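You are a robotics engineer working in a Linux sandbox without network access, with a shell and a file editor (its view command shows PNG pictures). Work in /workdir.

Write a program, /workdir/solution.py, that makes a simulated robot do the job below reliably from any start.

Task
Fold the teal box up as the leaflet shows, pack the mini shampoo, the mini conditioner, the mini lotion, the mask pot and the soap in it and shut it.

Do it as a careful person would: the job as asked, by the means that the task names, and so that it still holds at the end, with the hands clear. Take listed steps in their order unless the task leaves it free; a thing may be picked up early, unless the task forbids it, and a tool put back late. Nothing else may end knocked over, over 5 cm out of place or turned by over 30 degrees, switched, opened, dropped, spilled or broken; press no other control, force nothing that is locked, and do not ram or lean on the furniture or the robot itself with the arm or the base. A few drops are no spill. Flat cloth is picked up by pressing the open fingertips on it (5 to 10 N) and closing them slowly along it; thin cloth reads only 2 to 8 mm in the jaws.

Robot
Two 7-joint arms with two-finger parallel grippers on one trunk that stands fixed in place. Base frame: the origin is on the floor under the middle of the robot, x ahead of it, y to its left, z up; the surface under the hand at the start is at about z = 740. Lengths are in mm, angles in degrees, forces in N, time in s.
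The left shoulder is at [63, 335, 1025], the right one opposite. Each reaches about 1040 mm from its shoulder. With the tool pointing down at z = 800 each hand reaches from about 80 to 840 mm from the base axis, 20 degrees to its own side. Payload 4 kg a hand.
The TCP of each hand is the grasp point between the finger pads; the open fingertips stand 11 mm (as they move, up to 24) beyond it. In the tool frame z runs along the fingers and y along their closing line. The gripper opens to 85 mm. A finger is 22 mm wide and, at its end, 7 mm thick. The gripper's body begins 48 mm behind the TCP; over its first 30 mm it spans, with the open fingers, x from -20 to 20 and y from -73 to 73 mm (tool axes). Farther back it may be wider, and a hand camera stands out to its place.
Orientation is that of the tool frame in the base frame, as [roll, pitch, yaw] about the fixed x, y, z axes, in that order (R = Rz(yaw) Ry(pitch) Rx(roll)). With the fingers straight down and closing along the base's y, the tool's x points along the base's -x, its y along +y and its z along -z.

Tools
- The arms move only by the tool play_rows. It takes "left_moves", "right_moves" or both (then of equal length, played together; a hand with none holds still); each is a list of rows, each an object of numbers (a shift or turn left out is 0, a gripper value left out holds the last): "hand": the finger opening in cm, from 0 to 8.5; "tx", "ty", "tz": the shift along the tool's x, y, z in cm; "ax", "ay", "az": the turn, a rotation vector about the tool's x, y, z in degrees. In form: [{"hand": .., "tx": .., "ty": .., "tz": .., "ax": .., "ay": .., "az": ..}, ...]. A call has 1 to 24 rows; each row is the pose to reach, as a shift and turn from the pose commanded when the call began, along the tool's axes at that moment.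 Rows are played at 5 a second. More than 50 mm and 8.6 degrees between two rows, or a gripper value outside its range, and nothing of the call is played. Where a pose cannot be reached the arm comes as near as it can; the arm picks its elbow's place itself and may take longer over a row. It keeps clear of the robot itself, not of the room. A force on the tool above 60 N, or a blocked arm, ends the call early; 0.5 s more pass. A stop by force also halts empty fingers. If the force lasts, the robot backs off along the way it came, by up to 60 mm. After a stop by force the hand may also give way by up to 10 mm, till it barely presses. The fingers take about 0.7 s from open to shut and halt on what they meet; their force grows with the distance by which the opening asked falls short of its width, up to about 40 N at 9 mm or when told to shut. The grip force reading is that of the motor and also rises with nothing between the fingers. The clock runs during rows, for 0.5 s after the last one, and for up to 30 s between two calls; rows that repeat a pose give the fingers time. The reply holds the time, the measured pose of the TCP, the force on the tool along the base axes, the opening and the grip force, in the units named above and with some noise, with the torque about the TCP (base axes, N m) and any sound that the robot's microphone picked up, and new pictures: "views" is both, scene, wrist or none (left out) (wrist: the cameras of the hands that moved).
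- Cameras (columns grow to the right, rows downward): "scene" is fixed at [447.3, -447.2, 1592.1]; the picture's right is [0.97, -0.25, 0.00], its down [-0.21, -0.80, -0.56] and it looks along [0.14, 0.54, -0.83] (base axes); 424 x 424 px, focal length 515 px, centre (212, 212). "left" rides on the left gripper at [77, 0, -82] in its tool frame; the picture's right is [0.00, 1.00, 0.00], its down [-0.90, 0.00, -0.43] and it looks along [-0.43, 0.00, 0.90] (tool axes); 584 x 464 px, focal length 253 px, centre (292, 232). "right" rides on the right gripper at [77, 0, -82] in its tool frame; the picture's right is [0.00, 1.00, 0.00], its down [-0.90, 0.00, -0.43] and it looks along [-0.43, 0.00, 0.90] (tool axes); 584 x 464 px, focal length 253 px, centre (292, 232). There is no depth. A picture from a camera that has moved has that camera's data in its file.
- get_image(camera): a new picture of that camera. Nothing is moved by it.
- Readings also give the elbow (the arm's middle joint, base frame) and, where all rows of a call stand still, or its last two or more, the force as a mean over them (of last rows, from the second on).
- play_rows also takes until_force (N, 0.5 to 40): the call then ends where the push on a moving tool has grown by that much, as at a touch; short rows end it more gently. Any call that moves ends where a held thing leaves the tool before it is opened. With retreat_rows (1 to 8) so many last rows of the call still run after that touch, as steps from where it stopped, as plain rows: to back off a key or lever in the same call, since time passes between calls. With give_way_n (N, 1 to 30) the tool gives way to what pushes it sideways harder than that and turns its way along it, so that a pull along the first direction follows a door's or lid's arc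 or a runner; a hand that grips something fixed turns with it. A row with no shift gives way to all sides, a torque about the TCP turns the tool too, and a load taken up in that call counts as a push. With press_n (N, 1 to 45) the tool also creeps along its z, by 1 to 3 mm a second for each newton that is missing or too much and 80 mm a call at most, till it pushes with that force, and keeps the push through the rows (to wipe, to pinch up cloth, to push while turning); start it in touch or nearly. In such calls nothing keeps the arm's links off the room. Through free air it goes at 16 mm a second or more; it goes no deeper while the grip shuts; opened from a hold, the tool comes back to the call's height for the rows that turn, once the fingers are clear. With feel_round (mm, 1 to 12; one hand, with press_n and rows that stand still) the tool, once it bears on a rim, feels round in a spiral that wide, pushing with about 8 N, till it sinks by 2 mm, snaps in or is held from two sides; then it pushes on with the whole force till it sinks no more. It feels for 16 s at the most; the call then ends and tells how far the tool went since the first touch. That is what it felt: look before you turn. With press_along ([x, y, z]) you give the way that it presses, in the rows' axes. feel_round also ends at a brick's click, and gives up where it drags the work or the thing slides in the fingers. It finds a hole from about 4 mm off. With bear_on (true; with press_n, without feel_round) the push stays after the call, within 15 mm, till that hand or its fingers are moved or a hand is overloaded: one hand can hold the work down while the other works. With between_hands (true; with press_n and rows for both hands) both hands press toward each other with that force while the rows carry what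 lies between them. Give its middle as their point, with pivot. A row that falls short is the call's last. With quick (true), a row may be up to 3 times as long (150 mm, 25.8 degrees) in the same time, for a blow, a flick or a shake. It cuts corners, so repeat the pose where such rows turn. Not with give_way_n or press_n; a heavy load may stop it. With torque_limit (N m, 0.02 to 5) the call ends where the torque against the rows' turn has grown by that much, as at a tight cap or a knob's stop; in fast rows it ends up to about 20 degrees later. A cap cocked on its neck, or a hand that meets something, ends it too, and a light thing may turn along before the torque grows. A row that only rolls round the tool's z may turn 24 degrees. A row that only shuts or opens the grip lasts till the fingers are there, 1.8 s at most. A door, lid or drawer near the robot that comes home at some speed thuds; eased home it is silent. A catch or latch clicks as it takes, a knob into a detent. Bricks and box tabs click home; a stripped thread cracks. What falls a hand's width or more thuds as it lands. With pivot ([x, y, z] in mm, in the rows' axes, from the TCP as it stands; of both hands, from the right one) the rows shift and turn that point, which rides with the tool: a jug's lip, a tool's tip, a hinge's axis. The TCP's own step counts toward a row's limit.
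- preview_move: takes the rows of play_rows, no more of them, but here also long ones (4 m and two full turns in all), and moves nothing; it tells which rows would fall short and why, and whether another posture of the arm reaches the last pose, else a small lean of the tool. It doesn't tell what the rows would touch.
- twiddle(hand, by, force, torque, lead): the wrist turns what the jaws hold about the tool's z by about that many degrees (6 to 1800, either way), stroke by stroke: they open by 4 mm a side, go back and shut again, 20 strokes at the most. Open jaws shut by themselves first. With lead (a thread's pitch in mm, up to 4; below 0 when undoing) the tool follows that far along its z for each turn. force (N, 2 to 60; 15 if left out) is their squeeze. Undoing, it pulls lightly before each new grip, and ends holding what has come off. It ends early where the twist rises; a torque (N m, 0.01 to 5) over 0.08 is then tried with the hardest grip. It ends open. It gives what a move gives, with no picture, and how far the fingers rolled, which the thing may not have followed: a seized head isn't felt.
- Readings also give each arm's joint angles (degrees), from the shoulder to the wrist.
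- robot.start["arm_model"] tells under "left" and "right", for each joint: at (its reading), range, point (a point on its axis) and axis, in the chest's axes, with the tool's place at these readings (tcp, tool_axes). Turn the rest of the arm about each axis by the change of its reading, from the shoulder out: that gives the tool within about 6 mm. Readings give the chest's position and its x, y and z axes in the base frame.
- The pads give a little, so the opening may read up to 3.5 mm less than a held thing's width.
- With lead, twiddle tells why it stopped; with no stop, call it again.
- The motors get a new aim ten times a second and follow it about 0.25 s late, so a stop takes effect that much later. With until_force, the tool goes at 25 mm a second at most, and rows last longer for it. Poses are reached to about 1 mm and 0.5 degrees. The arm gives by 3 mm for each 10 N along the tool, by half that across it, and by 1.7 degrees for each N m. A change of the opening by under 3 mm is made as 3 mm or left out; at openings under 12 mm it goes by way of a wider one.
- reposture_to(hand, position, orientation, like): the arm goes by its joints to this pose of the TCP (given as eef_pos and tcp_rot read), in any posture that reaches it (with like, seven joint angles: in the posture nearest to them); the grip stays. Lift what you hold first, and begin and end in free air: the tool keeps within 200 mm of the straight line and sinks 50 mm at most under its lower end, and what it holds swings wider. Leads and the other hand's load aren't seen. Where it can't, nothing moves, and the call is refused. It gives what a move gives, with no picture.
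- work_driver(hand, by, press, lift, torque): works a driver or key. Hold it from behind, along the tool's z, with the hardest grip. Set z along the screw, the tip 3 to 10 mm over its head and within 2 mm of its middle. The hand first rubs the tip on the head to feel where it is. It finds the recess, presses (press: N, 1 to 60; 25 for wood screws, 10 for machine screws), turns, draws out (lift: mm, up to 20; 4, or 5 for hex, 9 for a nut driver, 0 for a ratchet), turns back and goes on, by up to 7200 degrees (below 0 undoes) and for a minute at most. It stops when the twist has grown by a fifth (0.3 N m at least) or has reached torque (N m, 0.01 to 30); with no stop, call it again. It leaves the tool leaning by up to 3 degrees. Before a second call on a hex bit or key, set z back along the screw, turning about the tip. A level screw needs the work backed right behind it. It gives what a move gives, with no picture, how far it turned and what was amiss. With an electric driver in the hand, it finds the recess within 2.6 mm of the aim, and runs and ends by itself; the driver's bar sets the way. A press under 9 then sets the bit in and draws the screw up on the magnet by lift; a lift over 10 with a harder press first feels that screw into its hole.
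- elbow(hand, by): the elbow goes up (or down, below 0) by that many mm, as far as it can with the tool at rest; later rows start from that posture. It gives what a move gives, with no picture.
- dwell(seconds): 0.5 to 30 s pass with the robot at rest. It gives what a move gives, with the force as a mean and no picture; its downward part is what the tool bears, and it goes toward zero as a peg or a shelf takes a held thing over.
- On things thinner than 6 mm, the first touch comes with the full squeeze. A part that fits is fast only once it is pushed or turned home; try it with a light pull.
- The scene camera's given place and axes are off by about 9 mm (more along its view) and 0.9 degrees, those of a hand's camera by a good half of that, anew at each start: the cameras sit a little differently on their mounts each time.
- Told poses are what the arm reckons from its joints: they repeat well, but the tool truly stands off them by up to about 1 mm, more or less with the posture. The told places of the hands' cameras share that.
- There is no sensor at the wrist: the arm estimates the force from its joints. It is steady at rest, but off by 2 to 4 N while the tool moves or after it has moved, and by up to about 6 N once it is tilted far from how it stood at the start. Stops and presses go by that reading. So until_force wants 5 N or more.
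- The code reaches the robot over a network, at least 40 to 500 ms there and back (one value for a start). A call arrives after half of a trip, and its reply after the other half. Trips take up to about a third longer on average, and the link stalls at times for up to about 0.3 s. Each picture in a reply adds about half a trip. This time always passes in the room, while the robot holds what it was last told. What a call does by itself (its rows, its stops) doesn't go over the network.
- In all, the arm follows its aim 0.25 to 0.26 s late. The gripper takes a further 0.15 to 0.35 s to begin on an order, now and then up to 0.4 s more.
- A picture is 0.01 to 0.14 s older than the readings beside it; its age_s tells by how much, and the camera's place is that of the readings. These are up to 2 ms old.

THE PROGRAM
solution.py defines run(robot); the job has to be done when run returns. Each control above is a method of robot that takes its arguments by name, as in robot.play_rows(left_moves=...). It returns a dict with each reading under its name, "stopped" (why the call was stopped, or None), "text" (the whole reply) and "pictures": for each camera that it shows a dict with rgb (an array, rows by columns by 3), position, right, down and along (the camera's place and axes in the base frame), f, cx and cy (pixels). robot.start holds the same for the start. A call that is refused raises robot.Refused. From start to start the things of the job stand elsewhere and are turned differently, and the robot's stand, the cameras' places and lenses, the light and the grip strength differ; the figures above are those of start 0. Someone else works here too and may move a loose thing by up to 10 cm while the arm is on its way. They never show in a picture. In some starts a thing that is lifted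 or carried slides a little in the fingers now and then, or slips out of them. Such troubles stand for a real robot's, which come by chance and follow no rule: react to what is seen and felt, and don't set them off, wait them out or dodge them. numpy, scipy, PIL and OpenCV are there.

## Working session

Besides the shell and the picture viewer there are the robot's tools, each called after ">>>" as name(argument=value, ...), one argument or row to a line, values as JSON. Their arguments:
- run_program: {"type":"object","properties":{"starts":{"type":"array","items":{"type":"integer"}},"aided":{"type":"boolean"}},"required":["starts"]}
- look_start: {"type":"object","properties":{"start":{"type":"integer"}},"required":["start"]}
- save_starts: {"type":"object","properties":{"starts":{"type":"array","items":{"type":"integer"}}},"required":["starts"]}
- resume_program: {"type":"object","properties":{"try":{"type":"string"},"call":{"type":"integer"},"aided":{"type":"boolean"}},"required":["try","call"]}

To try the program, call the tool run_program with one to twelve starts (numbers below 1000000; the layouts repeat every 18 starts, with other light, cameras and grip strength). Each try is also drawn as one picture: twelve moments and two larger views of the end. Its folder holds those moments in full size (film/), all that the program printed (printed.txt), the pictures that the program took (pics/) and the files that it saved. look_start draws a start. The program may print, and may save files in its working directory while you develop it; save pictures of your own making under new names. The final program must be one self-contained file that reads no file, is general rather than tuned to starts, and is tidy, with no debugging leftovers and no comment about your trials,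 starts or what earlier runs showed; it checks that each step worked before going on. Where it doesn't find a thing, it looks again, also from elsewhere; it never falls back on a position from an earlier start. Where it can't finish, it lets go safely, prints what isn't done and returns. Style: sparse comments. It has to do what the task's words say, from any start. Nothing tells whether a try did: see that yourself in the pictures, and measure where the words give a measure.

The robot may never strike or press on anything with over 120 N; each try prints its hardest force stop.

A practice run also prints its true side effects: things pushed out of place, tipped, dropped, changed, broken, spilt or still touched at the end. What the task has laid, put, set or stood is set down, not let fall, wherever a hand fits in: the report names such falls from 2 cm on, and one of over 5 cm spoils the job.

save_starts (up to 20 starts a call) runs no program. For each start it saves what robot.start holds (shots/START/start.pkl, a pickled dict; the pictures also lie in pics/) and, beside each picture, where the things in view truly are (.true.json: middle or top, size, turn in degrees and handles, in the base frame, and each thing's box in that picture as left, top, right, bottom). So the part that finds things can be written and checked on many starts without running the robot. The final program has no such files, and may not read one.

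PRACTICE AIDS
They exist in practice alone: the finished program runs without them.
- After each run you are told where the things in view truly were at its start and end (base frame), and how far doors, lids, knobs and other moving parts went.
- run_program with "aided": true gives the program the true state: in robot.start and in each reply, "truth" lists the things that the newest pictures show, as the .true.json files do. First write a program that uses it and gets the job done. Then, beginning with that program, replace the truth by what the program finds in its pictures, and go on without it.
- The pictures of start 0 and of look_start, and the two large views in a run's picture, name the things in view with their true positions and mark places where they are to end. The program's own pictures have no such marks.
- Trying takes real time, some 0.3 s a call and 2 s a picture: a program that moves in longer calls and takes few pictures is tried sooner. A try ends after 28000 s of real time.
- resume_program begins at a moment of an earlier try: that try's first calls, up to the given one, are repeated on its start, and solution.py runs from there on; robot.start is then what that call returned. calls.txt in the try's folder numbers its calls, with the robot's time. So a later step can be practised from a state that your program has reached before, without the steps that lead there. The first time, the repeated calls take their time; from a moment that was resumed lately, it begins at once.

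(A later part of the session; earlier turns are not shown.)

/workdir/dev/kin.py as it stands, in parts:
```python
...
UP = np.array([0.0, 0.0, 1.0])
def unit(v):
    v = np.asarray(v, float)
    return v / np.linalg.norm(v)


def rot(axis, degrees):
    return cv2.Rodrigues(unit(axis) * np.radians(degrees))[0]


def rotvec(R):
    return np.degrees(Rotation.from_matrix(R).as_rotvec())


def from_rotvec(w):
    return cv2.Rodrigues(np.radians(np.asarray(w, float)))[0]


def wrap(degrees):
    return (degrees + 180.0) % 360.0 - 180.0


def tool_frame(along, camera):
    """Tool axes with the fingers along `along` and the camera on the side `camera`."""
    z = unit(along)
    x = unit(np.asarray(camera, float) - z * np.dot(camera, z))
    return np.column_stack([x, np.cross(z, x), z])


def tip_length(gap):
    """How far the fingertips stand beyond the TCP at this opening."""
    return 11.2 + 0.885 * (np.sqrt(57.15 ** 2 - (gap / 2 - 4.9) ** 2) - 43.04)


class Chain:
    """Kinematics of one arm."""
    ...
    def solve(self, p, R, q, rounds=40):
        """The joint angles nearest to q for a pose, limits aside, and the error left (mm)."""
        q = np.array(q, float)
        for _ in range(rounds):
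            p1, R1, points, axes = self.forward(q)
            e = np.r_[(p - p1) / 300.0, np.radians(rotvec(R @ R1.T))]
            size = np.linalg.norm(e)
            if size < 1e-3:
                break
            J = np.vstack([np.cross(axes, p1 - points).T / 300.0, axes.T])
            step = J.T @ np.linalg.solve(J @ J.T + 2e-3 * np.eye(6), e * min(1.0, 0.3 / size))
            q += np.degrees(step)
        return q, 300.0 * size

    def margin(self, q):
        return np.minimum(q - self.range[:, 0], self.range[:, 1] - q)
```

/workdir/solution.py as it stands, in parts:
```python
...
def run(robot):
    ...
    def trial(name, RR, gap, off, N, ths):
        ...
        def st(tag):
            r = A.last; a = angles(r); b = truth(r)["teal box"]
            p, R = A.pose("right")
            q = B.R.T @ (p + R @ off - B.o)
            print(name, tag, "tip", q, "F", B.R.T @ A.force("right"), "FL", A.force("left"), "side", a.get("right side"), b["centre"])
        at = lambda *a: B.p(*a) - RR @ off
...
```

```bash
cd /workdir/dev && cat > rig.py <<'EOF'


class Trouble(Exception):
    pass


class Hand:
    """One arm: its readings, and the pose it was last told to take."""

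    def __init__(self, rig, name):
        start = rig.robot.start
        self.rig, self.name = rig, name
        self.side = 1.0 if name == "left" else -1.0
        self.chain = Chain(start["arm_model"][name], np.array(start["chest position"]), start["chest axes"])
        self.aim = self.pose()
        self.opening = min(self.read("finger_gap"), 85.0)
        self.bearing = False

    def read(self, what):
        return np.array(self.rig.last[f"{self.name}_{what}"], float)

    def pose(self):
        return self.read("eef_pos"), Rotation.from_euler("xyz", self.read("tcp_rot"), degrees=True).as_matrix()

    def tip(self):
        p, R = self.pose()
        return p + R[:, 2] * tip_length(self.opening)

    def aimed_tip(self):
        return self.aim[0] + self.aim[1][:, 2] * tip_length(self.opening)

    def sync(self, slack=1.2):
        p, R = self.pose()
        if np.linalg.norm(p - self.aim[0]) > slack or np.linalg.norm(rotvec(R.T @ self.aim[1])) > 0.7:
            self.aim = (p, R)

    def rows(self, way, step=40.0, turn=8.0):
        """Cuts a way of (fingertip, orientation) points into rows of TCP poses."""
        tip, R = self.aimed_tip(), self.aim[1]
        length, out = tip_length(self.opening), []
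        for goal, G in way:
            goal, G = tip if goal is None else np.asarray(goal, float), R if G is None else G
            w = rotvec(G @ R.T)
            n = int(np.ceil(max(np.linalg.norm(goal - tip) / step, np.linalg.norm(w) / turn, 1.0) - 1e-6))
            for k in np.arange(1, n + 1) / n:
                Rk = from_rotvec(w * k) @ R
                out.append((tip + (goal - tip) * k - Rk[:, 2] * length, Rk))
            tip, R = goal, G
        return out

    def move(self, way, step=40.0, turn=8.0, gap=None, **options):
        return self.rig.play({self: self.rows(way, step, turn)}, {self: gap}, **options)

    def go(self, tip=None, R=None, **options):
        return self.move([(tip, R)], **options)

    def shift(self, by, **options):
        return self.go(self.aimed_tip() + by, **options)

    def wait(self, rows=3, **options):
        return self.move([(None, None)] * rows, **options)

    def settle(self, tip, R=None):
        """Moves in free air until the measured fingertip is at `tip`."""
        R = self.aim[1] if R is None else R
        for _ in range(3):
            self.sync()
            if np.linalg.norm(self.tip() - tip) < 1.2:
                return
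            self.go(tip, R, step=15.0)
        if np.linalg.norm(self.tip() - tip) > 4.0:
            raise Trouble(f"the {self.name} hand cannot reach {np.round(tip)}")

    def trace(self, rows, q=None):
        """Joint angles along the rows, and their least margin to a limit (negative: out of reach)."""
        q = self.read("joint angles") if q is None else q
        least = 180.0
        for p, R in rows:
            q, error = self.chain.solve(p, R, q)
            least = min(least, self.chain.margin(q).min() if error < 2.0 else -error)
        return q, least

    def crossing(self, tip, R, height):
        """A way over `height` to a pose, turning the wrist whichever way its joints allow."""
        start, R0 = self.aimed_tip(), self.aim[1]
        a, b = start.copy(), np.array(tip, float)
        a[2], b[2] = max(a[2], height), max(b[2], height)
        yaw = lambda M: np.degrees(np.arctan2(M[1, 0], M[0, 0]))
        short = wrap(yaw(R) - yaw(R0))
        best = None
        for spin in (short, short - np.copysign(360.0, short)):
            tilt = rotvec(rot(UP, -spin) @ R @ R0.T)
            n = int(abs(spin) // 60) + 1
            way = [(a, R0)] * int(a[2] > start[2] + 1)
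            way += [(a + (b - a) * k, rot(UP, spin * k) @ from_rotvec(tilt * k) @ R0) for k in np.arange(1, n + 1) / n]
            way += [(tip, R)] * int(b[2] > tip[2] + 1)
            least = self.trace(self.rows(way, 80.0, 20.0))[1]
            if best is None or least > best[0]:
                best = (least, way)
            if least > 5.0:
                break
        return best[1]

    def travel(self, tip, R, height, gap=None, **options):
        self.sync()
        self.move(self.crossing(tip, R, height), step=42.0, gap=gap, **options)
        self.settle(np.asarray(tip, float), R)

    def touch(self, by, force=5.0):
        """Moves until something is felt; tells whether it was."""
        return bool(self.shift(by, step=10.0, until_force=force)["stopped"])

    def bear(self, force, lean=(0.0, 0.0, 0.0)):
        """Presses straight down and keeps doing so; `lean` is the sideways push wanted."""
        rest = self.read("force")
        down = list(self.aim[1].T @ -UP)
        self.wait(4, press_n=force, press_along=down, bear_on=True)
        for _ in range(2):
            drag = (self.read("force") - rest + lean) * [1, 1, 0]
            if np.linalg.norm(drag) < 2.5:
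                break
            self.move([(self.aimed_tip() + drag / 2.2, None), (None, None)], press_n=force, press_along=down, bear_on=True)
        self.bearing = True


class Rig:
    def __init__(self, robot):
        self.robot, self.last = robot, robot.start
        self.left, self.right = Hand(self, "left"), Hand(self, "right")
        self.hands = (self.left, self.right)

    def play(self, rows, gaps=None, views=None, **options):
        total = max(len(r) for r in rows.values())
        rows = {hand: r + r[-1:] * (total - len(r)) for hand, r in rows.items()}
        for first in range(0, total, 24):
            call = dict(options)
            for hand, poses in rows.items():
                p0, R0 = hand.aim
                gap = (gaps or {}).get(hand)
                moves = []
                for p, R in poses[first:first + 24]:
                    values = np.r_[R0.T @ (p - p0) / 10.0, rotvec(R0.T @ R)]
                    moves.append({k: round(float(v), 3) for k, v in zip(("tx", "ty", "tz", "ax", "ay", "az"), values)})
                    if gap is not None:
                        moves[-1]["hand"] = round(gap / 10.0, 2)
                call[hand.name + "_moves"] = moves
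            if views and first + 24 >= total:
                call["views"] = views
            self.last = self.robot.play_rows(**call)
            stopped = self.last["stopped"]
            for hand, poses in rows.items():
                hand.bearing = False
                hand.aim = hand.pose() if stopped or "press_n" in options else poses[first:first + 24][-1]
            if stopped:
                if "as much as was asked" not in stopped: log("STOP", stopped)
                break
        return self.last
EOF
python3 - <<'EOF'
s=open('/workdir/dev/rig.py').read()
s=s.replace('''    def move(self, way, step=40.0, turn=8.0, gap=None, **options):
        return self.rig.play({self: self.rows(way, step, turn)}, {self: gap}, **options)
''','''    def move(self, way, step=40.0, turn=8.0, gap=None, **options):
        self.opening = self.opening if gap is None else gap
        return self.rig.play({self: self.rows(way, step, turn)}, {self: gap}, **options)
''')
s=s.replace('''        self.sync()
        self.move(self.crossing(''','''        self.sync()
        self.opening = self.opening if gap is None else gap
        self.move(self.crossing(''')
open('/workdir/dev/rig.py','w').write(s)
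EOF
cat > carton.py <<'EOF'


TABLE = 740.0
CARD = 3.0


def mirrored(half):
    return half + [(-x, y) for x, y in reversed(half)]


def panel_table():
    """name: (parent, a point of its crease, the way it reaches out when flat, outline), in the flat blank."""
    panels = {
        "base": (None, (0, 0), (0, 1), mirrored([(116.5, -76.5), (116.5, 76.5)])),
        "front wall": ("base", (0, -76.5), (0, -1), mirrored([(116.0, -127.7), (116.0, -76.5)])),
        "wall top": ("front wall", (0, -127.7), (0, -1), mirrored([(112.0, -134.5), (112.0, -127.7)])),
        "inner wall": ("wall top", (0, -134.5), (0, -1), mirrored([(110.0, -182.0), (112.0, -134.5)])),
        "back wall": ("base", (0, 76.5), (0, 1), mirrored([(114.5, 76.5), (114.5, 127.5)])),
        "lid": ("back wall", (0, 127.5), (0, 1), mirrored([(112.3, 127.5), (112.3, 270.6)])),
        "lid flap": ("lid", (0, 270.6), (0, 1), mirrored([(106.0, 270.6), (95.0, 314.0)])),
    }
    for name, s in (("right", 1), ("left", -1)):
        flip = lambda points: [(s * x, y) for x, y in points][::s]
        panels[f"{name} side"] = ("base", (s * 116.5, 0), (s, 0), flip([(116.5, -73), (167.5, -73), (167.5, 73), (116.5, 73)]))
        ear = [(119.5, 73), (166, 73), (166, 112), (156, 131.5), (119.5, 131.5)]
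        panels[f"{name} back ear"] = (f"{name} side", (s * 142.5, 73), (0, 1), flip(ear))
        panels[f"{name} front ear"] = (f"{name} side", (s * 142.5, -73), (0, -1), flip([(x, -y) for x, y in ear[::-1]]))
        wing = [(112.3, 134), (122, 137), (135, 148), (154, 180), (154, 247), (112.3, 264)]
        panels[f"{name} lid wing"] = ("lid", (s * 112.3, 199), (s, 0), flip(wing))
    return panels


PANELS = panel_table()


class Carton:
    """The box: where it lies and how far each crease is folded."""

    def __init__(self, x, y, yaw):
        self.x, self.y, self.yaw = x, y, yaw
        self.angle = dict.fromkeys(PANELS, 0.0)

    def way(self, x, y, z=0.0):
        return rot(UP, self.yaw) @ np.array([x, y, z], float)

    def at(self, x, y, z=0.0):
        return np.array([self.x, self.y, TABLE]) + self.way(x, y, z)

    def local(self, p):
        return (np.asarray(p) - self.at(0, 0)) @ rot(UP, self.yaw)

    def placing(self, name, angles=None):
        """Rotation and shift that take a point of the flat blank (mid-card at z = 0) to the room."""
        if name == "base":
            return rot(UP, self.yaw), self.at(0, 0, CARD / 2)
        parent, crease, out, _ = PANELS[name]
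        R, t = self.placing(parent, angles)
        turn = rot([out[1], -out[0], 0], (angles or {}).get(name, self.angle[name]))
        crease = np.array([*crease, 0.0])
        return R @ turn, t + R @ (crease - turn @ crease)
EOF
cat > dbg.py <<'EOF'


np.set_printoptions(precision=1, suppress=True, linewidth=250)
_LOG = open("log.txt", "w")
def log(*a): print(*a, file=_LOG, flush=True)
def truth(r): return {t["name"]: t for t in r.get("truth", [])}
SHORT = {k: "".join(w[0] for w in k.split()) for k in PANELS}
def true_update(rig, box):
    T = truth(rig.last)
    if "teal box" in T:
        box.x, box.y = T["teal box"]["centre"][:2]; box.yaw = T["teal box"]["yaw"]
    for k, v in T.items():
        if "now" in v: box.angle[k[9:]] = v["now"]
def state(tag, rig, box, hands=None):
    T = truth(rig.last); b = T.get("teal box", {})
    s = f"{tag:16s} t={rig.last['time']:.0f} box={b.get('centre')},{b.get('yaw')},{b.get('tilt')} "
    s += " ".join(f"{SHORT[k[9:]]}={v['now']:.0f}" for k, v in sorted(T.items()) if "now" in v and abs(v["now"]) >= 0.5)
    for h in hands or rig.hands:
        s += f" |{h.name[0]} {box.local(h.tip())} F{rot(UP, box.yaw).T @ h.read('force')}"
    snd = [l for l in rig.last["text"].split("\n") if "sound" in l or "heard" in l or "click" in l]
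    log(s, *snd)
def snap(rig, *cams):
    for c in cams or ("scene",): rig.last = rig.robot.get_image(camera=c)
EOF
cat > mk.sh <<'EOF'
#!/bin/bash
cd /workdir/dev; cat "$@" > ../solution.py; python3 -m py_compile ../solution.py
EOF
chmod +x mk.sh
cat > x1.py <<'EOF'


def hold(rig, box, hand, x, y, gap, force=30, lean=(0, 0, 0), tilt=25):
    out = box.way(0, 1) * np.sign(box.way(0, 1)[1]) * hand.side
    R = tool_frame(-UP - out * np.tan(np.radians(tilt)), -out)
    hand.travel(box.at(x, y, 18), R, TABLE + 110, gap=gap)
    hand.touch(-25 * UP)
    hand.bear(force, np.array(lean))
    true_update(rig, box); state("hold", rig, box)

def let_go(rig, box, hand):
    hand.shift(40 * UP, step=10); hand.sync()

def prise(rig, box, hand, R, crease, out, L, force, upto):
    edge = crease + out * L
    hand.travel(edge + out * 12 + 8 * UP, R, TABLE + 90, gap=0)
    hand.touch(-15 * UP)
    z = hand.tip()[2]
    p = edge + out * 5; p[2] = z
    hand.go(p, step=4)
    along = list(R.T @ -out)
    hand.wait(4, press_n=force, press_along=along); state("pressed", rig, box)
    p = hand.aimed_tip()
    way = [(p + L * (out * (np.cos(t) - 1) + UP * np.sin(t)), None) for t in np.radians(np.linspace(0, upto, 16)[1:])]
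    hand.move(way, press_n=force, press_along=along); state("prised", rig, box)
    hand.shift(out * 35, step=10); hand.sync()
    true_update(rig, box); state("free", rig, box)

def fold_tip(crease, out, L, deg):
    t = np.radians(deg)
    if deg <= 90:
        return crease + out * (L * np.cos(t) + 1.5 * np.sin(t) + 7) + UP * max(1.5 + L * np.sin(t) - 11, 3)
    r = L - 11
    return crease + out * (r * np.cos(t) + 1.5 * np.sin(t) + 7) + UP * (1.5 + r * np.sin(t) - 1.5 * np.cos(t))

def fold(rig, box, hand, name, crease, out, L, upto):
    t0 = box.angle[name]
    p = fold_tip(crease, out, L, t0)
    hand.move([(p + out * 10, None)], step=15); hand.settle(p + out * 10)
    way = [(fold_tip(crease, out, L, t) - out * 4, None) for t in np.arange(t0, upto, 8).tolist() + [upto]]
    hand.move(way, step=8); true_update(rig, box); state("folded %d" % upto, rig, box)
    back = [(fold_tip(crease, out, L, t) + out * 3, None) for t in np.arange(upto, upto - 45, -10)]
    hand.move(back, step=10); hand.shift(out * 8); hand.sync(); true_update(rig, box); state("free", rig, box)

def ear_tip(box, name, R, deg, r=42, z=28):
    Rp, t = box.placing(name, {name: deg})
    _, crease, out, _ = PANELS[name]
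    c = Rp @ [crease[0], crease[1] + out[1] * r, 0] + t
    n = unit(Rp[:, 2] * [1, 1, 0])
    p = c - n * (1.5 + 11 * abs(n @ R[:, 0]) + 7 * abs(n @ R[:, 1]))
    p[2] = TABLE + z
    return p, n

def fold_ear(rig, box, hand, name, R, upto):
    t0 = box.angle[name]
    p, n = ear_tip(box, name, R, t0)
    hand.travel(p - n * 8, R, TABLE + 75, gap=0)
    hand.move([(ear_tip(box, name, R, t)[0], None) for t in np.arange(t0, upto, 10).tolist() + [upto]]); state("ear %d" % upto, rig, box)
    hand.move([(ear_tip(box, name, R, t)[0], None) for t in np.arange(upto, upto - 55, -12)] + [(None, None)])
    hand.shift(50 * UP); true_update(rig, box); state("free", rig, box)

def home(rig):
    for h in rig.hands:
        R = tool_frame(-UP, [0, -h.side, 0]); p = np.array([450, h.side * 280, 950.])
        rig.last = rig.robot.reposture_to(hand=h.name, position=list(p), orientation=list(Rotation.from_matrix(R).as_euler("xyz", degrees=True)), like=[-18, 23, -41, 102, 17, 60, 61])
        h.aim = h.pose(); log(h.name, h.read("joint angles"))

def run(robot):
    rig = Rig(robot); box = Carton(0, 0, 0); true_update(rig, box)
    F, K = rig.left, rig.right
    home(rig)
    for name, s, pusher, holder in (("right side", 1, K, F), ("left side", -1, F, K)):
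        out = box.way(s, 0)
        hold(rig, box, holder, -s * 60, 0, 0, 35, lean=out * 4)
        cam = box.way(0, 1) * (1 if pusher is F else -1)
        R = tool_frame(-UP, cam)
        prise(rig, box, pusher, R, box.at(s * 116.5, 0), out, 51, 15, 48)
        snap(rig, pusher.name, "scene")
        for upto in ((90, 100, 110, 115, 120) if s == 1 else (118,)):
            fold(rig, box, pusher, name, box.at(s * 116.5, 0), out, 51, upto)
        pusher.travel(box.at(s * 130, 0, 150) - cam * 100, R, TABLE + 100)
        let_go(rig, box, holder)
        holder.travel(box.at(0, 0, 150) + cam * 200, holder.aim[1], TABLE + 100, views="both")
    for end, sy, pusher, holder in (("front", -1, F, K), ("back", 1, K, F)):
        hold(rig, box, holder, 0, -sy * 50, 85, 25)
        snap(rig, holder.name)
        R = tool_frame(-UP, box.way(0, -sy))
        for nm in ("right", "left"):
            for upto in ((100, 110, 120) if nm == "right" and end == "front" else (115,)):
                fold_ear(rig, box, pusher, f"{nm} {end} ear", R, upto)
        pusher.travel(box.at(0, sy * 200, 150), R, TABLE + 100, views="both")
        let_go(rig, box, holder)
    F.travel(box.at(0, -200, 150), F.aim[1], TABLE + 100, views="both")
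    state("end", rig, box)
EOF
./mk.sh kin.py rig.py carton.py dbg.py x1.py
```

```text
(no output)
```

>>> run_program(
  starts=[8],
  aided=true,
)

```text
start 8: the program crashed; ended at 109 s after 67 calls; force stops 0; side effects: gift pack is still touched; picture: runs/009_start8/film.png
truly, at the start (base frame, mm): teal box middle [466.0, 74.0, 741.0], turned 177.0 degrees; mini shampoo middle [488.0, 313.0, 750.0], turned 100.0 degrees; teal box inside top [466.0, 72.0, 743.0], turned 177.0 degrees; mini conditioner middle [642.0, 406.0, 750.0], turned 118.0 degrees; mini lotion middle [642.0, -330.0, 750.0], turned 2.0 degrees; mask pot middle [451.0, 391.0, 751.0], turned 144.0 degrees; soap middle [347.0, -370.0, 750.0], turned -76.0 degrees; teal box left lid wing middle [587.0, -135.0, 741.0], turned to 0.0 degrees (shut 90.0, open 0.0); teal box lid middle [456.0, -125.0, 741.0], turned to 0.0 degrees (shut 90.0, open 0.0); teal box lid flap middle [451.0, -218.0, 741.0], turned to 0.0 degrees (shut 90.0, open 0.0); teal box inner wall middle [474.0, 233.0, 741.0], turned to -0.0 degrees (shut 90.0, open 0.0); teal box back wall middle [461.0, -29.0, 741.0], turned to -0.0 degrees (shut 90.0, open 0.0); teal box left back ear middle [603.0, -35.0, 741.0], turned to 0.0 degrees (shut 90.0, open 0.0); teal box wall top middle [473.0, 205.0, 741.0], turned to -0.0 degrees (shut 90.0, open 0.0); teal box front wall middle [471.0, 176.0, 741.0], turned to -0.0 degrees (shut 90.0, open 0.0); teal box right front ear middle [329.0, 183.0, 741.0], turned to -0.0 degrees (shut 90.0, open 0.0)
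truly, at the end (base frame, mm): teal box middle [462.0, 74.0, 741.0], turned 178.0 degrees; mini shampoo middle [488.0, 313.0, 750.0], turned 100.0 degrees; teal box inside top [462.0, 73.0, 743.0], turned 178.0 degrees; mini conditioner middle [642.0, 406.0, 750.0], turned 118.0 degrees; mini lotion middle [642.0, -330.0, 750.0], turned 2.0 degrees; mask pot middle [451.0, 391.0, 751.0], turned 144.0 degrees; soap middle [347.0, -370.0, 750.0], turned -76.0 degrees; teal box back wall middle [458.0, -28.0, 741.0], turned to 0.1 degrees (shut 90.0, open 0.0); teal box left back ear middle [587.0, -32.0, 763.0], turned to 0.1 degrees (shut 90.0, open 0.0); teal box right back ear middle [331.0, -22.0, 765.0], turned to 0.0 degrees (shut 90.0, open 0.0); teal box left side middle [591.0, 69.0, 764.0], turned to 59.4 degrees (shut 90.0, open 0.0); teal box right side middle [335.0, 80.0, 765.0], turned to 65.5 degrees (shut 90.0, open 0.0); teal box lid middle [454.0, -125.0, 742.0], turned to -0.1 degrees (shut 90.0, open 0.0); teal box left front ear middle [595.0, 172.0, 763.0], turned to 0.0 degrees (shut 90.0, open 0.0); teal box front wall middle [466.0, 177.0, 742.0], turned to 0.0 degrees (shut 90.0, open 0.0); teal box wall top middle [467.0, 206.0, 742.0], turned to -0.0 degrees (shut 90.0, open 0.0)
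truly, parts that move: teal box left lid wing turns from 90 (shut) to 0 (open) degrees: 0 at the start, 0 to 0 on the way, 0 at the end; teal box lid turns from 90 (shut) to 0 (open) degrees: 0 at the start, -0.1 to 0 on the way, -0.1 at the end; teal box lid flap turns from 90 (shut) to 0 (open) degrees: 0 at the start, 0 to 0 on the way, -0 at the end; teal box inner wall turns from 90 (shut) to 0 (open) degrees: -0 at the start, -0 to -0 on the way, -0 at the end; teal box back wall turns from 90 (shut) to 0 (open) degrees: -0 at the start, -0 to 0.1 on the way, 0.1 at the end; teal box left back ear turns from 90 (shut) to 0 (open) degrees: 0 at the start, 0 to 0.1 on the way, 0.1 at the end; teal box wall top turns from 90 (shut) to 0 (open) degrees: -0 at the start, -0 to -0 on the way, -0 at the end; teal box front wall turns from 90 (shut) to 0 (open) degrees: -0 at the start, -0 to -0 on the way, 0 at the end
Traceback (most recent call last):
  File "solution.py", line 410, in run
    fold_ear(rig, box, pusher, f"{nm} {end} ear", R, upto)
    ~~~~~~~~^^^^^^^^^^^^^^^^^^^^^^^^^^^^^^^^^^^^^^^^^^^^^^
  File "solution.py", line 377, in fold_ear
    hand.travel(p - n * 8, R, TABLE + 75, gap=0)
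    ~~~~~~~~~~~^^^^^^^^^^^^^^^^^^^^^^^^^^^^^^^^^
  File "solution.py", line 184, in travel
    self.sync()
    ~~~~~~~~~^^
  File "solution.py", line 111, in sync
    p, R = self.pose()
           ~~~~~~~~~^^
  File "solution.py", line 101, in pose
    return self.read("eef_pos"), Rotation.from_euler("xyz", self.read("tcp_rot"), degrees=True).as_matrix()
           ~~~~~~~~~^^^^^^^^^^^
  File "solution.py", line 98, in read
    return np.array(self.rig.last[f"{self.name}_{what}"], float)
                    ~~~~~~~~~~~~~^^^^^^^^^^^^^^^^^^^^^^^
KeyError: 'left_eef_pos'
```

```bash
cd /workdir/runs/009_start8; cut -c1-260 log.txt
```

```text
left [-22.3  22.5 -39.6 103.3  16.1  60.2  66.6]
right [-22.1  22.2 -39.4 103.7  16.1  59.6  66.4]
hold             t=18 box=[466.0, 74.0, 741.0],177.0,0  |l [-60.7  -0.1   6.6] F[-1.8 -1.  35.2] |r [ -1.8 354.1 198.8] F[-0.9  0.4  0.8]
pressed          t=25 box=[466.0, 74.0, 741.0],177.0,0  |l [-60.7  -0.    6.6] F[-2.1 -0.9 34.7] |r [172.    0.2   0.4] F[14.1  1.8  3.4]
prised           t=29 box=[467.0, 73.0, 741.0],177.0,0 rs=52 |l [-61.4  -0.    6.6] F[-2.8 -0.7 34.3] |r [151.8  -0.   40.2] F[10.2  2.   5.7]
free             t=30 box=[467.0, 73.0, 741.0],177.0,0 rs=22 |l [-60.3  -1.    6.6] F[-2.6 -0.8 34.7] |r [181.   -1.5  38.1] F[-1.4  1.5  2.1]
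folded 90        t=35 box=[467.0, 73.0, 741.0],177.0,0 rs=100 |l [-60.3  -1.    6.6] F[-2.7 -0.8 34.7] |r [122.4   0.2  41.7] F[ 3.3 -0.2  1.6]
free             t=37 box=[467.0, 73.0, 741.0],177.0,0 rs=48 |l [-60.3  -1.    6.6] F[-2.8 -0.7 34.8] |r [168.7   1.   29.2] F[-1.3  0.3  0.6]
folded 100       t=41 box=[467.0, 73.0, 741.0],177.0,0 rs=107 |l [-60.3  -1.    6.6] F[-2.8 -0.7 34.7] |r [115.1   0.5  41.6] F[4.  0.6 0.7]
free             t=43 box=[467.0, 73.0, 741.0],177.0,0 rs=54 |l [-60.3  -1.    6.6] F[-2.8 -0.6 34.4] |r [161.1   0.5  34.8] F[-0.4  0.6 -1. ]
folded 110       t=47 box=[467.0, 73.0, 741.0],177.0,0 rs=116 |l [-60.3  -1.    6.6] F[-2.8 -0.6 34.5] |r [108.6   0.3  38.8] F[ 5.  -0.1  1.7]
free             t=49 box=[467.0, 73.0, 741.0],177.0,0 rs=62 |l [-60.3  -1.    6.6] F[-2.8 -0.7 34.6] |r [153.3   0.7  38.6] F[-1.2  0.2  0.8]
folded 115       t=52 box=[467.0, 73.0, 741.0],177.0,0 rs=120 |l [-60.3  -1.    6.6] F[-2.8 -0.7 34.5] |r [104.8   1.1  38.4] F[ 3.5 -0.1  0.6]
free             t=55 box=[467.0, 73.0, 741.0],177.0,0 rs=67 |l [-60.3  -1.    6.6] F[-2.7 -0.7 34.5] |r [149.2   1.4  39.8] F[-1.4  1.  -0.2]
folded 120       t=58 box=[467.0, 73.0, 741.0],177.0,0 rs=124 |l [-60.3  -1.    6.6] F[-2.9 -0.7 34.5] |r [101.6  -0.7  36.9] F[ 4.1 -0.8  0.8]
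free             t=61 box=[467.0, 73.0, 741.0],177.0,0 rs=73 |l [-60.3  -1.    6.6] F[-2.8 -0.6 34.6] |r [145.5  -0.   40.2] F[-0.7 -1.3  0.8]
hold             t=77 box=[463.0, 76.0, 741.0],177.0,0 rs=66 |l [  -4.2 -196.6  150.3] F[ 2.1 -0.3 -1.2] |r [55.4  2.5  7.2] F[ 3.9  2.5 33.7]
pressed          t=84 box=[463.0, 76.0, 741.0],177.0,0 ls=3 rs=66 |l [-171.2   -0.     2.5] F[-12.7   2.6  -2.6] |r [55.3  2.4  7.2] F[ 3.8  2.4 33.7]
prised           t=88 box=[462.0, 76.0, 741.0],178.0,0 ls=59 rs=66 |l [-146.5   -0.7   43.5] F[-6.6 -0.3  2.8] |r [55.7  2.2  7.3] F[ 4.1  2.2 33.9]
free             t=89 box=[462.0, 76.0, 741.0],178.0,0 ls=26 rs=66 |l [-176.1    3.5   36.9] F[ 0.8  0.6 -1.6] |r [54.7  1.2  7.3] F[ 3.9  1.9 33.4]
folded 118       t=94 box=[462.0, 76.0, 741.0],178.0,0 ls=119 rs=66 |l [-104.2   -1.    39. ] F[-2.8  0.9  0.2] |r [54.6  1.2  7.3] F[ 3.9  1.9 33.6]
free             t=97 box=[462.0, 76.0, 741.0],178.0,0 ls=70 rs=66 |l [-146.1   -0.6   41.6] F[-1.  -0.2 -0.6] |r [54.6  1.1  7.3] F[ 3.9  1.8 33.4]
hold             t=109 box=[462.0, 74.0, 741.0],178.0,0 ls=59 rs=66 |l [-132.2 -101.4  148.8] F[ 0.3  1.3 -1.5] |r [-0.8 47.9  6.6] F[ 0.  2. 24.]
```

```bash
cd /workdir/dev && sed -i 's/rig.last = rig.robot.get_image(camera=c)/rig.last = {**rig.last, **rig.robot.get_image(camera=c)}/' dbg.py && python3 - <<'EOF'
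s=open('x1.py').read()
i=s.index('def fold_tip'); j=s.index('def ear_tip')
s=s[:i]+'''FINGER = np.array([(7, 0), (12.5, 8), (13, 20), (-7, 0), (-12.5, 8)])
def fold_tip(crease, out, L, deg):
    t = np.radians(deg)
    e = np.array([np.cos(t), np.sin(t)]); n = np.array([-np.sin(t), np.cos(t)])
    if deg <= 90:
        c = L * e - 1.5 * n + [12.5, 1.5 - 12]
    else:
        body = FINGER * [-1, 1]
        k = np.argmax(body @ n - 1e-3 * body[:, 0])
        c = (L - 14) * e - 1.5 * n + [0, 1.5] - body[k]
    return crease + out * c[0] + UP * max(c[1], 3)

def fold(rig, box, hand, name, crease, out, L, upto, dwell=0):
    t0 = box.angle[name]
    p = fold_tip(crease, out, L, t0)
    hand.move([(p + out * 10, None)], step=15); hand.settle(p + out * 10)
    way = [(fold_tip(crease, out, L, t + 3), None) for t in np.arange(t0, upto, 8).tolist() + [upto]]
    hand.move(way, step=10); true_update(rig, box); state("folded %d" % upto, rig, box)
    if dwell:
        for _ in range(dwell // 5): hand.wait(22)
        state("dwelt", rig, box)
    back = [(fold_tip(crease, out, L, t) + out * 3, None) for t in np.arange(upto, upto * .4, -10)]
    hand.move(back, step=12); hand.shift(out * 10); hand.sync(); true_update(rig, box); state("free", rig, box)
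    hand.wait(24); true_update(rig, box); state("later", rig, box)

'''+s[j:]
i=s.index('def run')
s=s[:i]+'''def run(robot):
    rig = Rig(robot); box = Carton(0, 0, 0); true_update(rig, box)
    F, K = rig.left, rig.right
    home(rig)
    for name, s, pusher, holder in (("right side", 1, K, F), ("left side", -1, F, K)):
        out = box.way(s, 0)
        hold(rig, box, holder, -s * 60, 0, 0, 35, lean=out * 4)
        cam = box.way(0, 1) * (1 if pusher is F else -1)
        R = tool_frame(-UP, cam)
        prise(rig, box, pusher, R, box.at(s * 116.5, 0), out, 51, 15, 48)
        snap(rig, pusher.name, "scene")
        for upto, dw in (((120, 0), (120, 0), (120, 20), (135, 0), (150, 0), (160, 0), (170, 0)) if s == 1 else ((165, 0),)):
            fold(rig, box, pusher, name, box.at(s * 116.5, 0), out, 51, upto, dw)
        pusher.travel(box.at(s * 130, 0, 150) - cam * 100, R, TABLE + 100)
        let_go(rig, box, holder)
        holder.travel(box.at(0, 0, 150) + cam * 200, holder.aim[1], TABLE + 100, views="both")
    state("end", rig, box)
'''
open('x1.py','w').write(s)
EOF
./mk.sh kin.py rig.py carton.py dbg.py x1.py
```

```text
(no output)
```

>>> run_program(
  starts=[8],
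  aided=true,
)

```text
start 8: the program ran to its end; ended at 192 s after 80 calls; force stops 0; side effects: none; picture: runs/010_start8/film.png
truly, at the start (base frame, mm): teal box middle [466.0, 74.0, 741.0], turned 177.0 degrees; mini shampoo middle [488.0, 313.0, 750.0], turned 100.0 degrees; teal box inside top [466.0, 72.0, 743.0], turned 177.0 degrees; mini conditioner middle [642.0, 406.0, 750.0], turned 118.0 degrees; mini lotion middle [642.0, -330.0, 750.0], turned 2.0 degrees; mask pot middle [451.0, 391.0, 751.0], turned 144.0 degrees; soap middle [347.0, -370.0, 750.0], turned -76.0 degrees; teal box left lid wing middle [587.0, -135.0, 741.0], turned to 0.0 degrees (shut 90.0, open 0.0); teal box lid middle [456.0, -125.0, 741.0], turned to 0.0 degrees (shut 90.0, open 0.0); teal box lid flap middle [451.0, -218.0, 741.0], turned to 0.0 degrees (shut 90.0, open 0.0); teal box inner wall middle [474.0, 233.0, 741.0], turned to -0.0 degrees (shut 90.0, open 0.0); teal box back wall middle [461.0, -29.0, 741.0], turned to -0.0 degrees (shut 90.0, open 0.0); teal box left back ear middle [603.0, -35.0, 741.0], turned to 0.0 degrees (shut 90.0, open 0.0); teal box wall top middle [473.0, 205.0, 741.0], turned to -0.0 degrees (shut 90.0, open 0.0); teal box front wall middle [471.0, 176.0, 741.0], turned to -0.0 degrees (shut 90.0, open 0.0); teal box right front ear middle [329.0, 183.0, 741.0], turned to -0.0 degrees (shut 90.0, open 0.0)
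truly, at the end (base frame, mm): teal box middle [462.0, 73.0, 742.0], turned 178.0 degrees; mini shampoo middle [488.0, 313.0, 750.0], turned 100.0 degrees; teal box inside top [462.0, 71.0, 743.0], turned 178.0 degrees; mini conditioner middle [642.0, 406.0, 750.0], turned 118.0 degrees; mini lotion middle [642.0, -330.0, 750.0], turned 2.0 degrees; mask pot middle [451.0, 391.0, 751.0], turned 144.0 degrees; soap middle [347.0, -370.0, 750.0], turned -76.0 degrees; teal box left front ear middle [606.0, 169.0, 753.0], turned to 0.0 degrees (shut 90.0, open 0.0); teal box lid middle [454.0, -126.0, 741.0], turned to 0.0 degrees (shut 90.0, open 0.0); teal box lid flap middle [450.0, -219.0, 741.0], turned to -0.0 degrees (shut 90.0, open 0.0); teal box left side middle [602.0, 67.0, 753.0], turned to 26.2 degrees (shut 90.0, open 0.0); teal box back wall middle [458.0, -29.0, 741.0], turned to -0.0 degrees (shut 90.0, open 0.0); teal box right lid wing middle [322.0, -124.0, 742.0], turned to 0.0 degrees (shut 90.0, open 0.0); teal box left lid wing middle [585.0, -135.0, 742.0], turned to 0.0 degrees (shut 90.0, open 0.0); teal box front wall middle [467.0, 175.0, 742.0], turned to 0.0 degrees (shut 90.0, open 0.0); teal box wall top middle [468.0, 204.0, 742.0], turned to -0.0 degrees (shut 90.0, open 0.0)
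truly, parts that move: teal box left lid wing turns from 90 (shut) to 0 (open) degrees: 0 at the start, 0 to 0 on the way, 0 at the end; teal box lid turns from 90 (shut) to 0 (open) degrees: 0 at the start, -0.1 to 0 on the way, 0 at the end; teal box lid flap turns from 90 (shut) to 0 (open) degrees: 0 at the start, 0 to 0 on the way, -0 at the end; teal box inner wall turns from 90 (shut) to 0 (open) degrees: -0 at the start, -0 to -0 on the way, -0 at the end; teal box back wall turns from 90 (shut) to 0 (open) degrees: -0 at the start, -0 to 0.1 on the way, -0 at the end; teal box left back ear turns from 90 (shut) to 0 (open) degrees: 0 at the start, 0 to 0.1 on the way, 0.1 at the end; teal box wall top turns from 90 (shut) to 0 (open) degrees: -0 at the start, -0 to -0 on the way, -0 at the end; teal box front wall turns from 90 (shut) to 0 (open) degrees: -0 at the start, -0 to -0 on the way, 0 at the end
```

```bash
cd /workdir/runs/; cut -c1-260 $(ls -d 0*|tail -1)/log.txt
```

```text
left [-22.3  22.5 -39.6 103.3  16.1  60.2  66.6]
right [-22.2  22.4 -39.8 103.6  16.6  59.8  65.9]
hold             t=18 box=[466.0, 74.0, 741.0],177.0,0  |l [-60.9   0.3   6.5] F[-1.8 -1.2 34.9] |r [ -2.2 354.5 198.9] F[-0.3  0.2  0.9]
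pressed          t=25 box=[466.0, 74.0, 741.0],177.0,0  |l [-60.9   0.3   6.5] F[-2.3 -1.1 34.4] |r [172.1  -0.8   0.3] F[14.   2.1  3.1]
prised           t=29 box=[466.0, 73.0, 741.0],177.0,0 rs=53 |l [-61.3   0.3   6.5] F[-2.7 -1.  34.2] |r [151.6  -0.5  40.5] F[10.4  2.3  5.7]
free             t=30 box=[466.0, 73.0, 741.0],177.0,0 rs=23 |l [-61.3  -0.7   6.5] F[-2.6 -0.9 34.5] |r [180.9  -1.6  37.8] F[-1.4  1.2  1.9]
folded 120       t=36 box=[466.0, 74.0, 741.0],177.0,0 rs=118 |l [-61.3   0.3   6.5] F[-2.7 -1.  34.3] |r [112.7   1.6  25.9] F[3.4 1.8 1.1]
free             t=39 box=[466.0, 74.0, 741.0],177.0,0 rs=60 |l [-61.3   0.3   6.5] F[-2.7 -0.9 34.3] |r [175.2   1.3  28.3] F[-0.6  0.2 -0.4]
later            t=44 box=[466.0, 74.0, 741.0],177.0,0 rs=60 |l [-61.3   0.3   6.4] F[-2.6 -0.9 34.5] |r [175.5   1.4  27.6] F[-0.6  0.1  0.1]
folded 120       t=48 box=[466.0, 74.0, 741.0],177.0,0 rs=120 |l [-61.3   0.3   6.4] F[-2.7 -0.9 34.3] |r [110.5  -0.3  26.3] F[3.1 0.3 2.5]
free             t=52 box=[466.0, 73.0, 741.0],177.0,0 rs=63 |l [-61.2  -0.7   6.5] F[-2.8 -0.8 34.1] |r [175.5  -0.9  28. ] F[-1.4 -0.3  0.8]
later            t=57 box=[466.0, 73.0, 741.0],177.0,0 rs=63 |l [-61.3  -0.7   6.4] F[-2.5 -1.  34.4] |r [175.4  -0.5  27.9] F[-1.4 -0.2  0.8]
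folded 120       t=61 box=[466.0, 73.0, 741.0],177.0,0 rs=121 |l [-61.3  -0.7   6.4] F[-2.8 -0.9 34.3] |r [110.4  -0.7  26. ] F[ 4.7 -0.7  2.4]
dwelt            t=81 box=[466.0, 73.0, 741.0],177.0,0 rs=121 |l [-61.3  -0.6   6.4] F[-2.7 -1.  34.1] |r [110.2  -0.5  25.9] F[ 4.4 -0.3  2.1]
free             t=84 box=[466.0, 73.0, 741.0],177.0,0 rs=71 |l [-61.3  -0.6   6.5] F[-2.6 -1.1 33.8] |r [175.8   0.6  28.2] F[-2.   0.3  0.5]
later            t=89 box=[466.0, 73.0, 741.0],177.0,0 rs=71 |l [-61.3  -0.6   6.4] F[-2.6 -1.1 34.2] |r [175.8   0.5  28.2] F[-2.2 -0.   0.1]
folded 135       t=94 box=[466.0, 73.0, 741.0],177.0,0 rs=134 |l [-61.3  -0.6   6.4] F[-2.8 -0.9 34. ] |r [98.3  0.2 27.1] F[3.7 1.4 2. ]
free             t=98 box=[466.0, 73.0, 741.0],177.0,0 rs=74 |l [-61.3  -0.6   6.4] F[-2.7 -0.8 34.2] |r [172.6   0.   30.6] F[-2.3 -0.1  0.1]
later            t=103 box=[466.0, 73.0, 741.0],177.0,0 rs=74 |l [-61.3  -0.6   6.4] F[-2.6 -0.9 34.3] |r [172.8   0.   30.6] F[-2.2 -0.1  0.1]
folded 150       t=108 box=[466.0, 73.0, 741.0],177.0,0 rbe=-12 rfe=-12 rs=141 |l [-61.3  -0.6   6.4] F[-2.8 -0.9 33.9] |r [94.4  0.  23.6] F[ 7.7  3.6 10.9]
free             t=111 box=[466.0, 73.0, 741.0],177.0,0 rbe=-2 rfe=-2 rs=78 |l [-61.3  -0.6   6.5] F[-2.7 -0.8 33.7] |r [160.9  -0.4  36.8] F[-1.   0.2  0.1]
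later            t=117 box=[466.0, 73.0, 741.0],177.0,0 rbe=-2 rfe=-2 rs=78 |l [-61.3  -0.6   6.4] F[-2.5 -0.9 34.2] |r [161.   -0.4  36.6] F[-0.9  0.1  0. ]
folded 160       t=121 box=[466.0, 73.0, 741.0],177.0,0 rbe=-22 rfe=-22 rs=145 |l [-61.3  -0.6   6.4] F[-3.  -1.  33.7] |r [92.7 -0.5 21. ] F[ 8.8  5.6 16.2]
free             t=125 box=[466.0, 73.0, 741.0],177.0,0 rbe=-9 rfe=-9 rs=81 |l [-61.3  -0.6   6.4] F[-2.5 -1.1 34.6] |r [161.4   0.1  36.9] F[-1.  0.  0.]
later            t=130 box=[466.0, 73.0, 741.0],177.0,0 rbe=-9 rfe=-9 rs=81 |l [-61.3  -0.6   6.4] F[-2.7 -0.8 34.1] |r [161.3   0.2  36.9] F[-0.9  0.1 -0.1]
folded 170       t=135 box=[466.0, 73.0, 741.0],177.0,0 rbe=-38 rfe=-38 rs=150 |l [-61.3  -0.6   6.4] F[-3.  -1.  33.5] |r [91.4  0.2 17.9] F[11.5  6.8 22.8]
free             t=139 box=[466.0, 73.0, 741.0],177.0,0 rbe=-25 rfe=-25 rs=85 |l [-61.3  -0.6   6.5] F[-2.6 -0.9 34.1] |r [161.1   0.1  37. ] F[-1.7  0.2 -0.4]
later            t=144 box=[466.0, 73.0, 741.0],177.0,0 rbe=-25 rfe=-25 rs=85 |l [-61.3  -0.6   6.4] F[-2.6 -0.8 34.2] |r [161.1   0.   36.9] F[-1.6  0.2 -0.3]
hold             t=157 box=[463.0, 75.0, 741.0],177.0,0 rbe=-25 rfe=-25 rs=85 |l [  -2.5 -198.3  149.5] F[0.3 1.  0.8] |r [56.9  1.   7.4] F[ 3.7  2.8 33.8]
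pressed          t=165 box=[463.0, 75.0, 741.0],177.0,0 ls=4 rbe=-25 rfe=-25 rs=85 |l [-171.    -0.5    3. ] F[-13.2   2.   -2.7] |r [56.9  0.9  7.4] F[ 4.   2.6 34.1]
prised           t=169 box=[463.0, 75.0, 741.0],177.0,0 ls=59 rbe=-25 rfe=-25 rs=85 |l [-146.9   -0.7   43.5] F[-8.8  1.4  4.7] |r [57.   0.8  7.4] F[ 3.7  2.4 33.8]
free             t=170 box=[463.0, 75.0, 741.0],177.0,0 ls=26 rbe=-25 rfe=-25 rs=85 |l [-175.1   -0.3   36.7] F[-0.8 -0.  -1. ] |r [56.9  0.8  7.4] F[ 3.7  2.3 33.8]
folded 165       t=177 box=[463.0, 75.0, 741.0],177.0,0 ls=26 rbe=-25 rfe=-25 rs=85 |l [-88.2   0.   10.6] F[ 0.3 -0.3  0.4] |r [56.8  0.8  7.4] F[ 3.4  2.3 33.8]
free             t=181 box=[463.0, 75.0, 741.0],177.0,0 ls=26 rbe=-25 rfe=-25 rs=85 |l [-156.8   -0.9   38.8] F[ 1.3 -0.6  0.1] |r [56.8  0.7  7.4] F[ 2.3  2.  33.5]
later            t=187 box=[463.0, 75.0, 741.0],177.0,0 ls=26 rbe=-25 rfe=-25 rs=85 |l [-156.6   -0.8   38.5] F[ 1.3 -0.6  0. ] |r [56.7  0.7  7.4] F[ 2.1  1.9 33.2]
end              t=192 box=[462.0, 73.0, 742.0],178.0,0 ls=26 |l [-130.3 -100.6  150.1] F[-0.2 -0.  -1.3] |r [ -0.2 199.4 150.9] F[-1.  -0.1  2.3]
```

```bash
cd /workdir/dev && python3 - <<'EOF'
s=open('x1.py').read()
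s=s.replace("way = [(fold_tip(crease, out, L, t + 3), None) for t in np.arange(t0, upto, 8).tolist() + [upto]]",
 "way = [(fold_tip(crease, out, L, t) - out * np.interp(t, [60, 100], [10, 3]), None) for t in np.arange(t0, upto, 8).tolist() + [upto]]")
s=s.replace("for _ in range(dwell // 5): hand.wait(22)","for _ in range(dwell // 30): rig.last = rig.robot.dwell(seconds=30)")
s=s.replace('''    hand.wait(24); true_update(rig, box); state("later", rig, box)\n''','')
s=s.replace("def fold_ear(rig, box, hand, name, R, upto):","def fold_ear(rig, box, hand, name, R, upto, dwell=0):")
s=s.replace('''    hand.move([(ear_tip(box, name, R, t)[0], None) for t in np.arange(upto, upto - 55, -12)]''','''    for _ in range(dwell // 30): rig.last = rig.robot.dwell(seconds=30)
    hand.move([(ear_tip(box, name, R, t)[0], None) for t in np.arange(upto, upto * .35, -12)]''')
s=s.replace("p = c - n * (1.5 + 11 * abs(n @ R[:, 0]) + 7 * abs(n @ R[:, 1]))","p = c - n * (1.5 + 11 * abs(n @ R[:, 0]) + 11 * abs(n @ R[:, 1]))")
s=s.replace("(((120, 0), (120, 0), (120, 20), (135, 0), (150, 0), (160, 0), (170, 0)) if s == 1 else ((165, 0),))","(((133, 0), (133, 30), (133, 30), (133, 60)) if s == 1 else ((133, 120),))")
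s=s.replace('''    state("end", rig, box)
''','''    state("sides", rig, box)
    for end, sy, pusher, holder in (("front", -1, F, K), ("back", 1, K, F)):
        hold(rig, box, holder, 0, -sy * 60, 85, 25)
        snap(rig, holder.name)
        R = tool_frame(-UP, box.way(0, -sy))
        for nm in ("right", "left"):
            for upto, dw in (((100, 0), (120, 0), (135, 0), (135, 30)) if nm == "right" and end == "front" else ((135, 30),)):
                fold_ear(rig, box, pusher, f"{nm} {end} ear", R, upto, dw)
        pusher.travel(box.at(0, sy * 200, 150), R, TABLE + 100, views="both")
        let_go(rig, box, holder)
    F.travel(box.at(0, -200, 150), F.aim[1], TABLE + 100, views="both")
    state("end", rig, box)
''')
open('x1.py','w').write(s)
EOF
./mk.sh kin.py rig.py carton.py dbg.py x1.py
```

```text
(no output)
```

>>> run_program(
  starts=[8],
  aided=true,
)

```text
start 8: the program ran to its end; ended at 560 s after 119 calls; force stops 0; side effects: none; picture: runs/011_start8/film.png
truly, at the start (base frame, mm): teal box middle [466.0, 74.0, 741.0], turned 177.0 degrees; mini shampoo middle [488.0, 313.0, 750.0], turned 100.0 degrees; teal box inside top [466.0, 72.0, 743.0], turned 177.0 degrees; mini conditioner middle [642.0, 406.0, 750.0], turned 118.0 degrees; mini lotion middle [642.0, -330.0, 750.0], turned 2.0 degrees; mask pot middle [451.0, 391.0, 751.0], turned 144.0 degrees; soap middle [347.0, -370.0, 750.0], turned -76.0 degrees; teal box left lid wing middle [587.0, -135.0, 741.0], turned to 0.0 degrees (shut 90.0, open 0.0); teal box lid middle [456.0, -125.0, 741.0], turned to 0.0 degrees (shut 90.0, open 0.0); teal box lid flap middle [451.0, -218.0, 741.0], turned to 0.0 degrees (shut 90.0, open 0.0); teal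 box inner wall middle [474.0, 233.0, 741.0], turned to -0.0 degrees (shut 90.0, open 0.0); teal box back wall middle [461.0, -29.0, 741.0], turned to -0.0 degrees (shut 90.0, open 0.0); teal box left back ear middle [603.0, -35.0, 741.0], turned to 0.0 degrees (shut 90.0, open 0.0); teal box wall top middle [473.0, 205.0, 741.0], turned to -0.0 degrees (shut 90.0, open 0.0); teal box front wall middle [471.0, 176.0, 741.0], turned to -0.0 degrees (shut 90.0, open 0.0); teal box right front ear middle [329.0, 183.0, 741.0], turned to -0.0 degrees (shut 90.0, open 0.0)
truly, at the end (base frame, mm): teal box middle [472.0, 50.0, 742.0], turned 177.0 degrees; mini shampoo middle [488.0, 313.0, 750.0], turned 100.0 degrees; teal box inside top [472.0, 49.0, 743.0], turned 177.0 degrees; mini conditioner middle [642.0, 406.0, 750.0], turned 118.0 degrees; mini lotion middle [642.0, -330.0, 750.0], turned 2.0 degrees; mask pot middle [451.0, 391.0, 751.0], turned 144.0 degrees; teal box inner wall middle [481.0, 210.0, 743.0], turned to 1.0 degrees (shut 90.0, open 0.0); teal box lid middle [460.0, -149.0, 742.0], turned to 0.1 degrees (shut 90.0, open 0.0); teal box wall top middle [479.0, 181.0, 742.0], turned to 1.0 degrees (shut 90.0, open 0.0); teal box front wall middle [478.0, 152.0, 742.0], turned to 0.3 degrees (shut 90.0, open 0.0); teal box lid flap middle [455.0, -241.0, 742.0], turned to 0.0 degrees (shut 90.0, open 0.0); teal box back wall middle [466.0, -52.0, 742.0], turned to -0.1 degrees (shut 90.0, open 0.0); teal box left front ear middle [572.0, 131.0, 771.0], turned to 64.5 degrees (shut 90.0, open 0.0); teal box right front ear middle [381.0, 143.0, 771.0], turned to 61.9 degrees (shut 90.0, open 0.0); teal box left back ear middle [561.0, -33.0, 772.0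], turned to 79.6 degrees (shut 90.0, open 0.0); teal box right back ear middle [375.0, -18.0, 772.0], turned to 87.9 degrees (shut 90.0, open 0.0)
truly, parts that move: teal box left lid wing turns from 90 (shut) to 0 (open) degrees: 0 at the start, 0 to 0 on the way, 0 at the end; teal box lid turns from 90 (shut) to 0 (open) degrees: 0 at the start, -0.3 to 0.1 on the way, 0.1 at the end; teal box lid flap turns from 90 (shut) to 0 (open) degrees: 0 at the start, 0 to 0 on the way, 0 at the end; teal box inner wall turns from 90 (shut) to 0 (open) degrees: -0 at the start, -0 to 1.8 on the way, 1 at the end; teal box back wall turns from 90 (shut) to 0 (open) degrees: -0 at the start, -1 to 2.1 on the way, -0.1 at the end; teal box left back ear turns from 90 (shut) to 0 (open) degrees: 0 at the start, -0.1 to 133.6 on the way, 79.6 at the end; teal box wall top turns from 90 (shut) to 0 (open) degrees: -0 at the start, -0 to 7.2 on the way, 1 at the end; teal box front wall turns from 90 (shut) to 0 (open) degrees: -0 at the start, -11.6 to 1.2 on the way, 0.3 at the end
```

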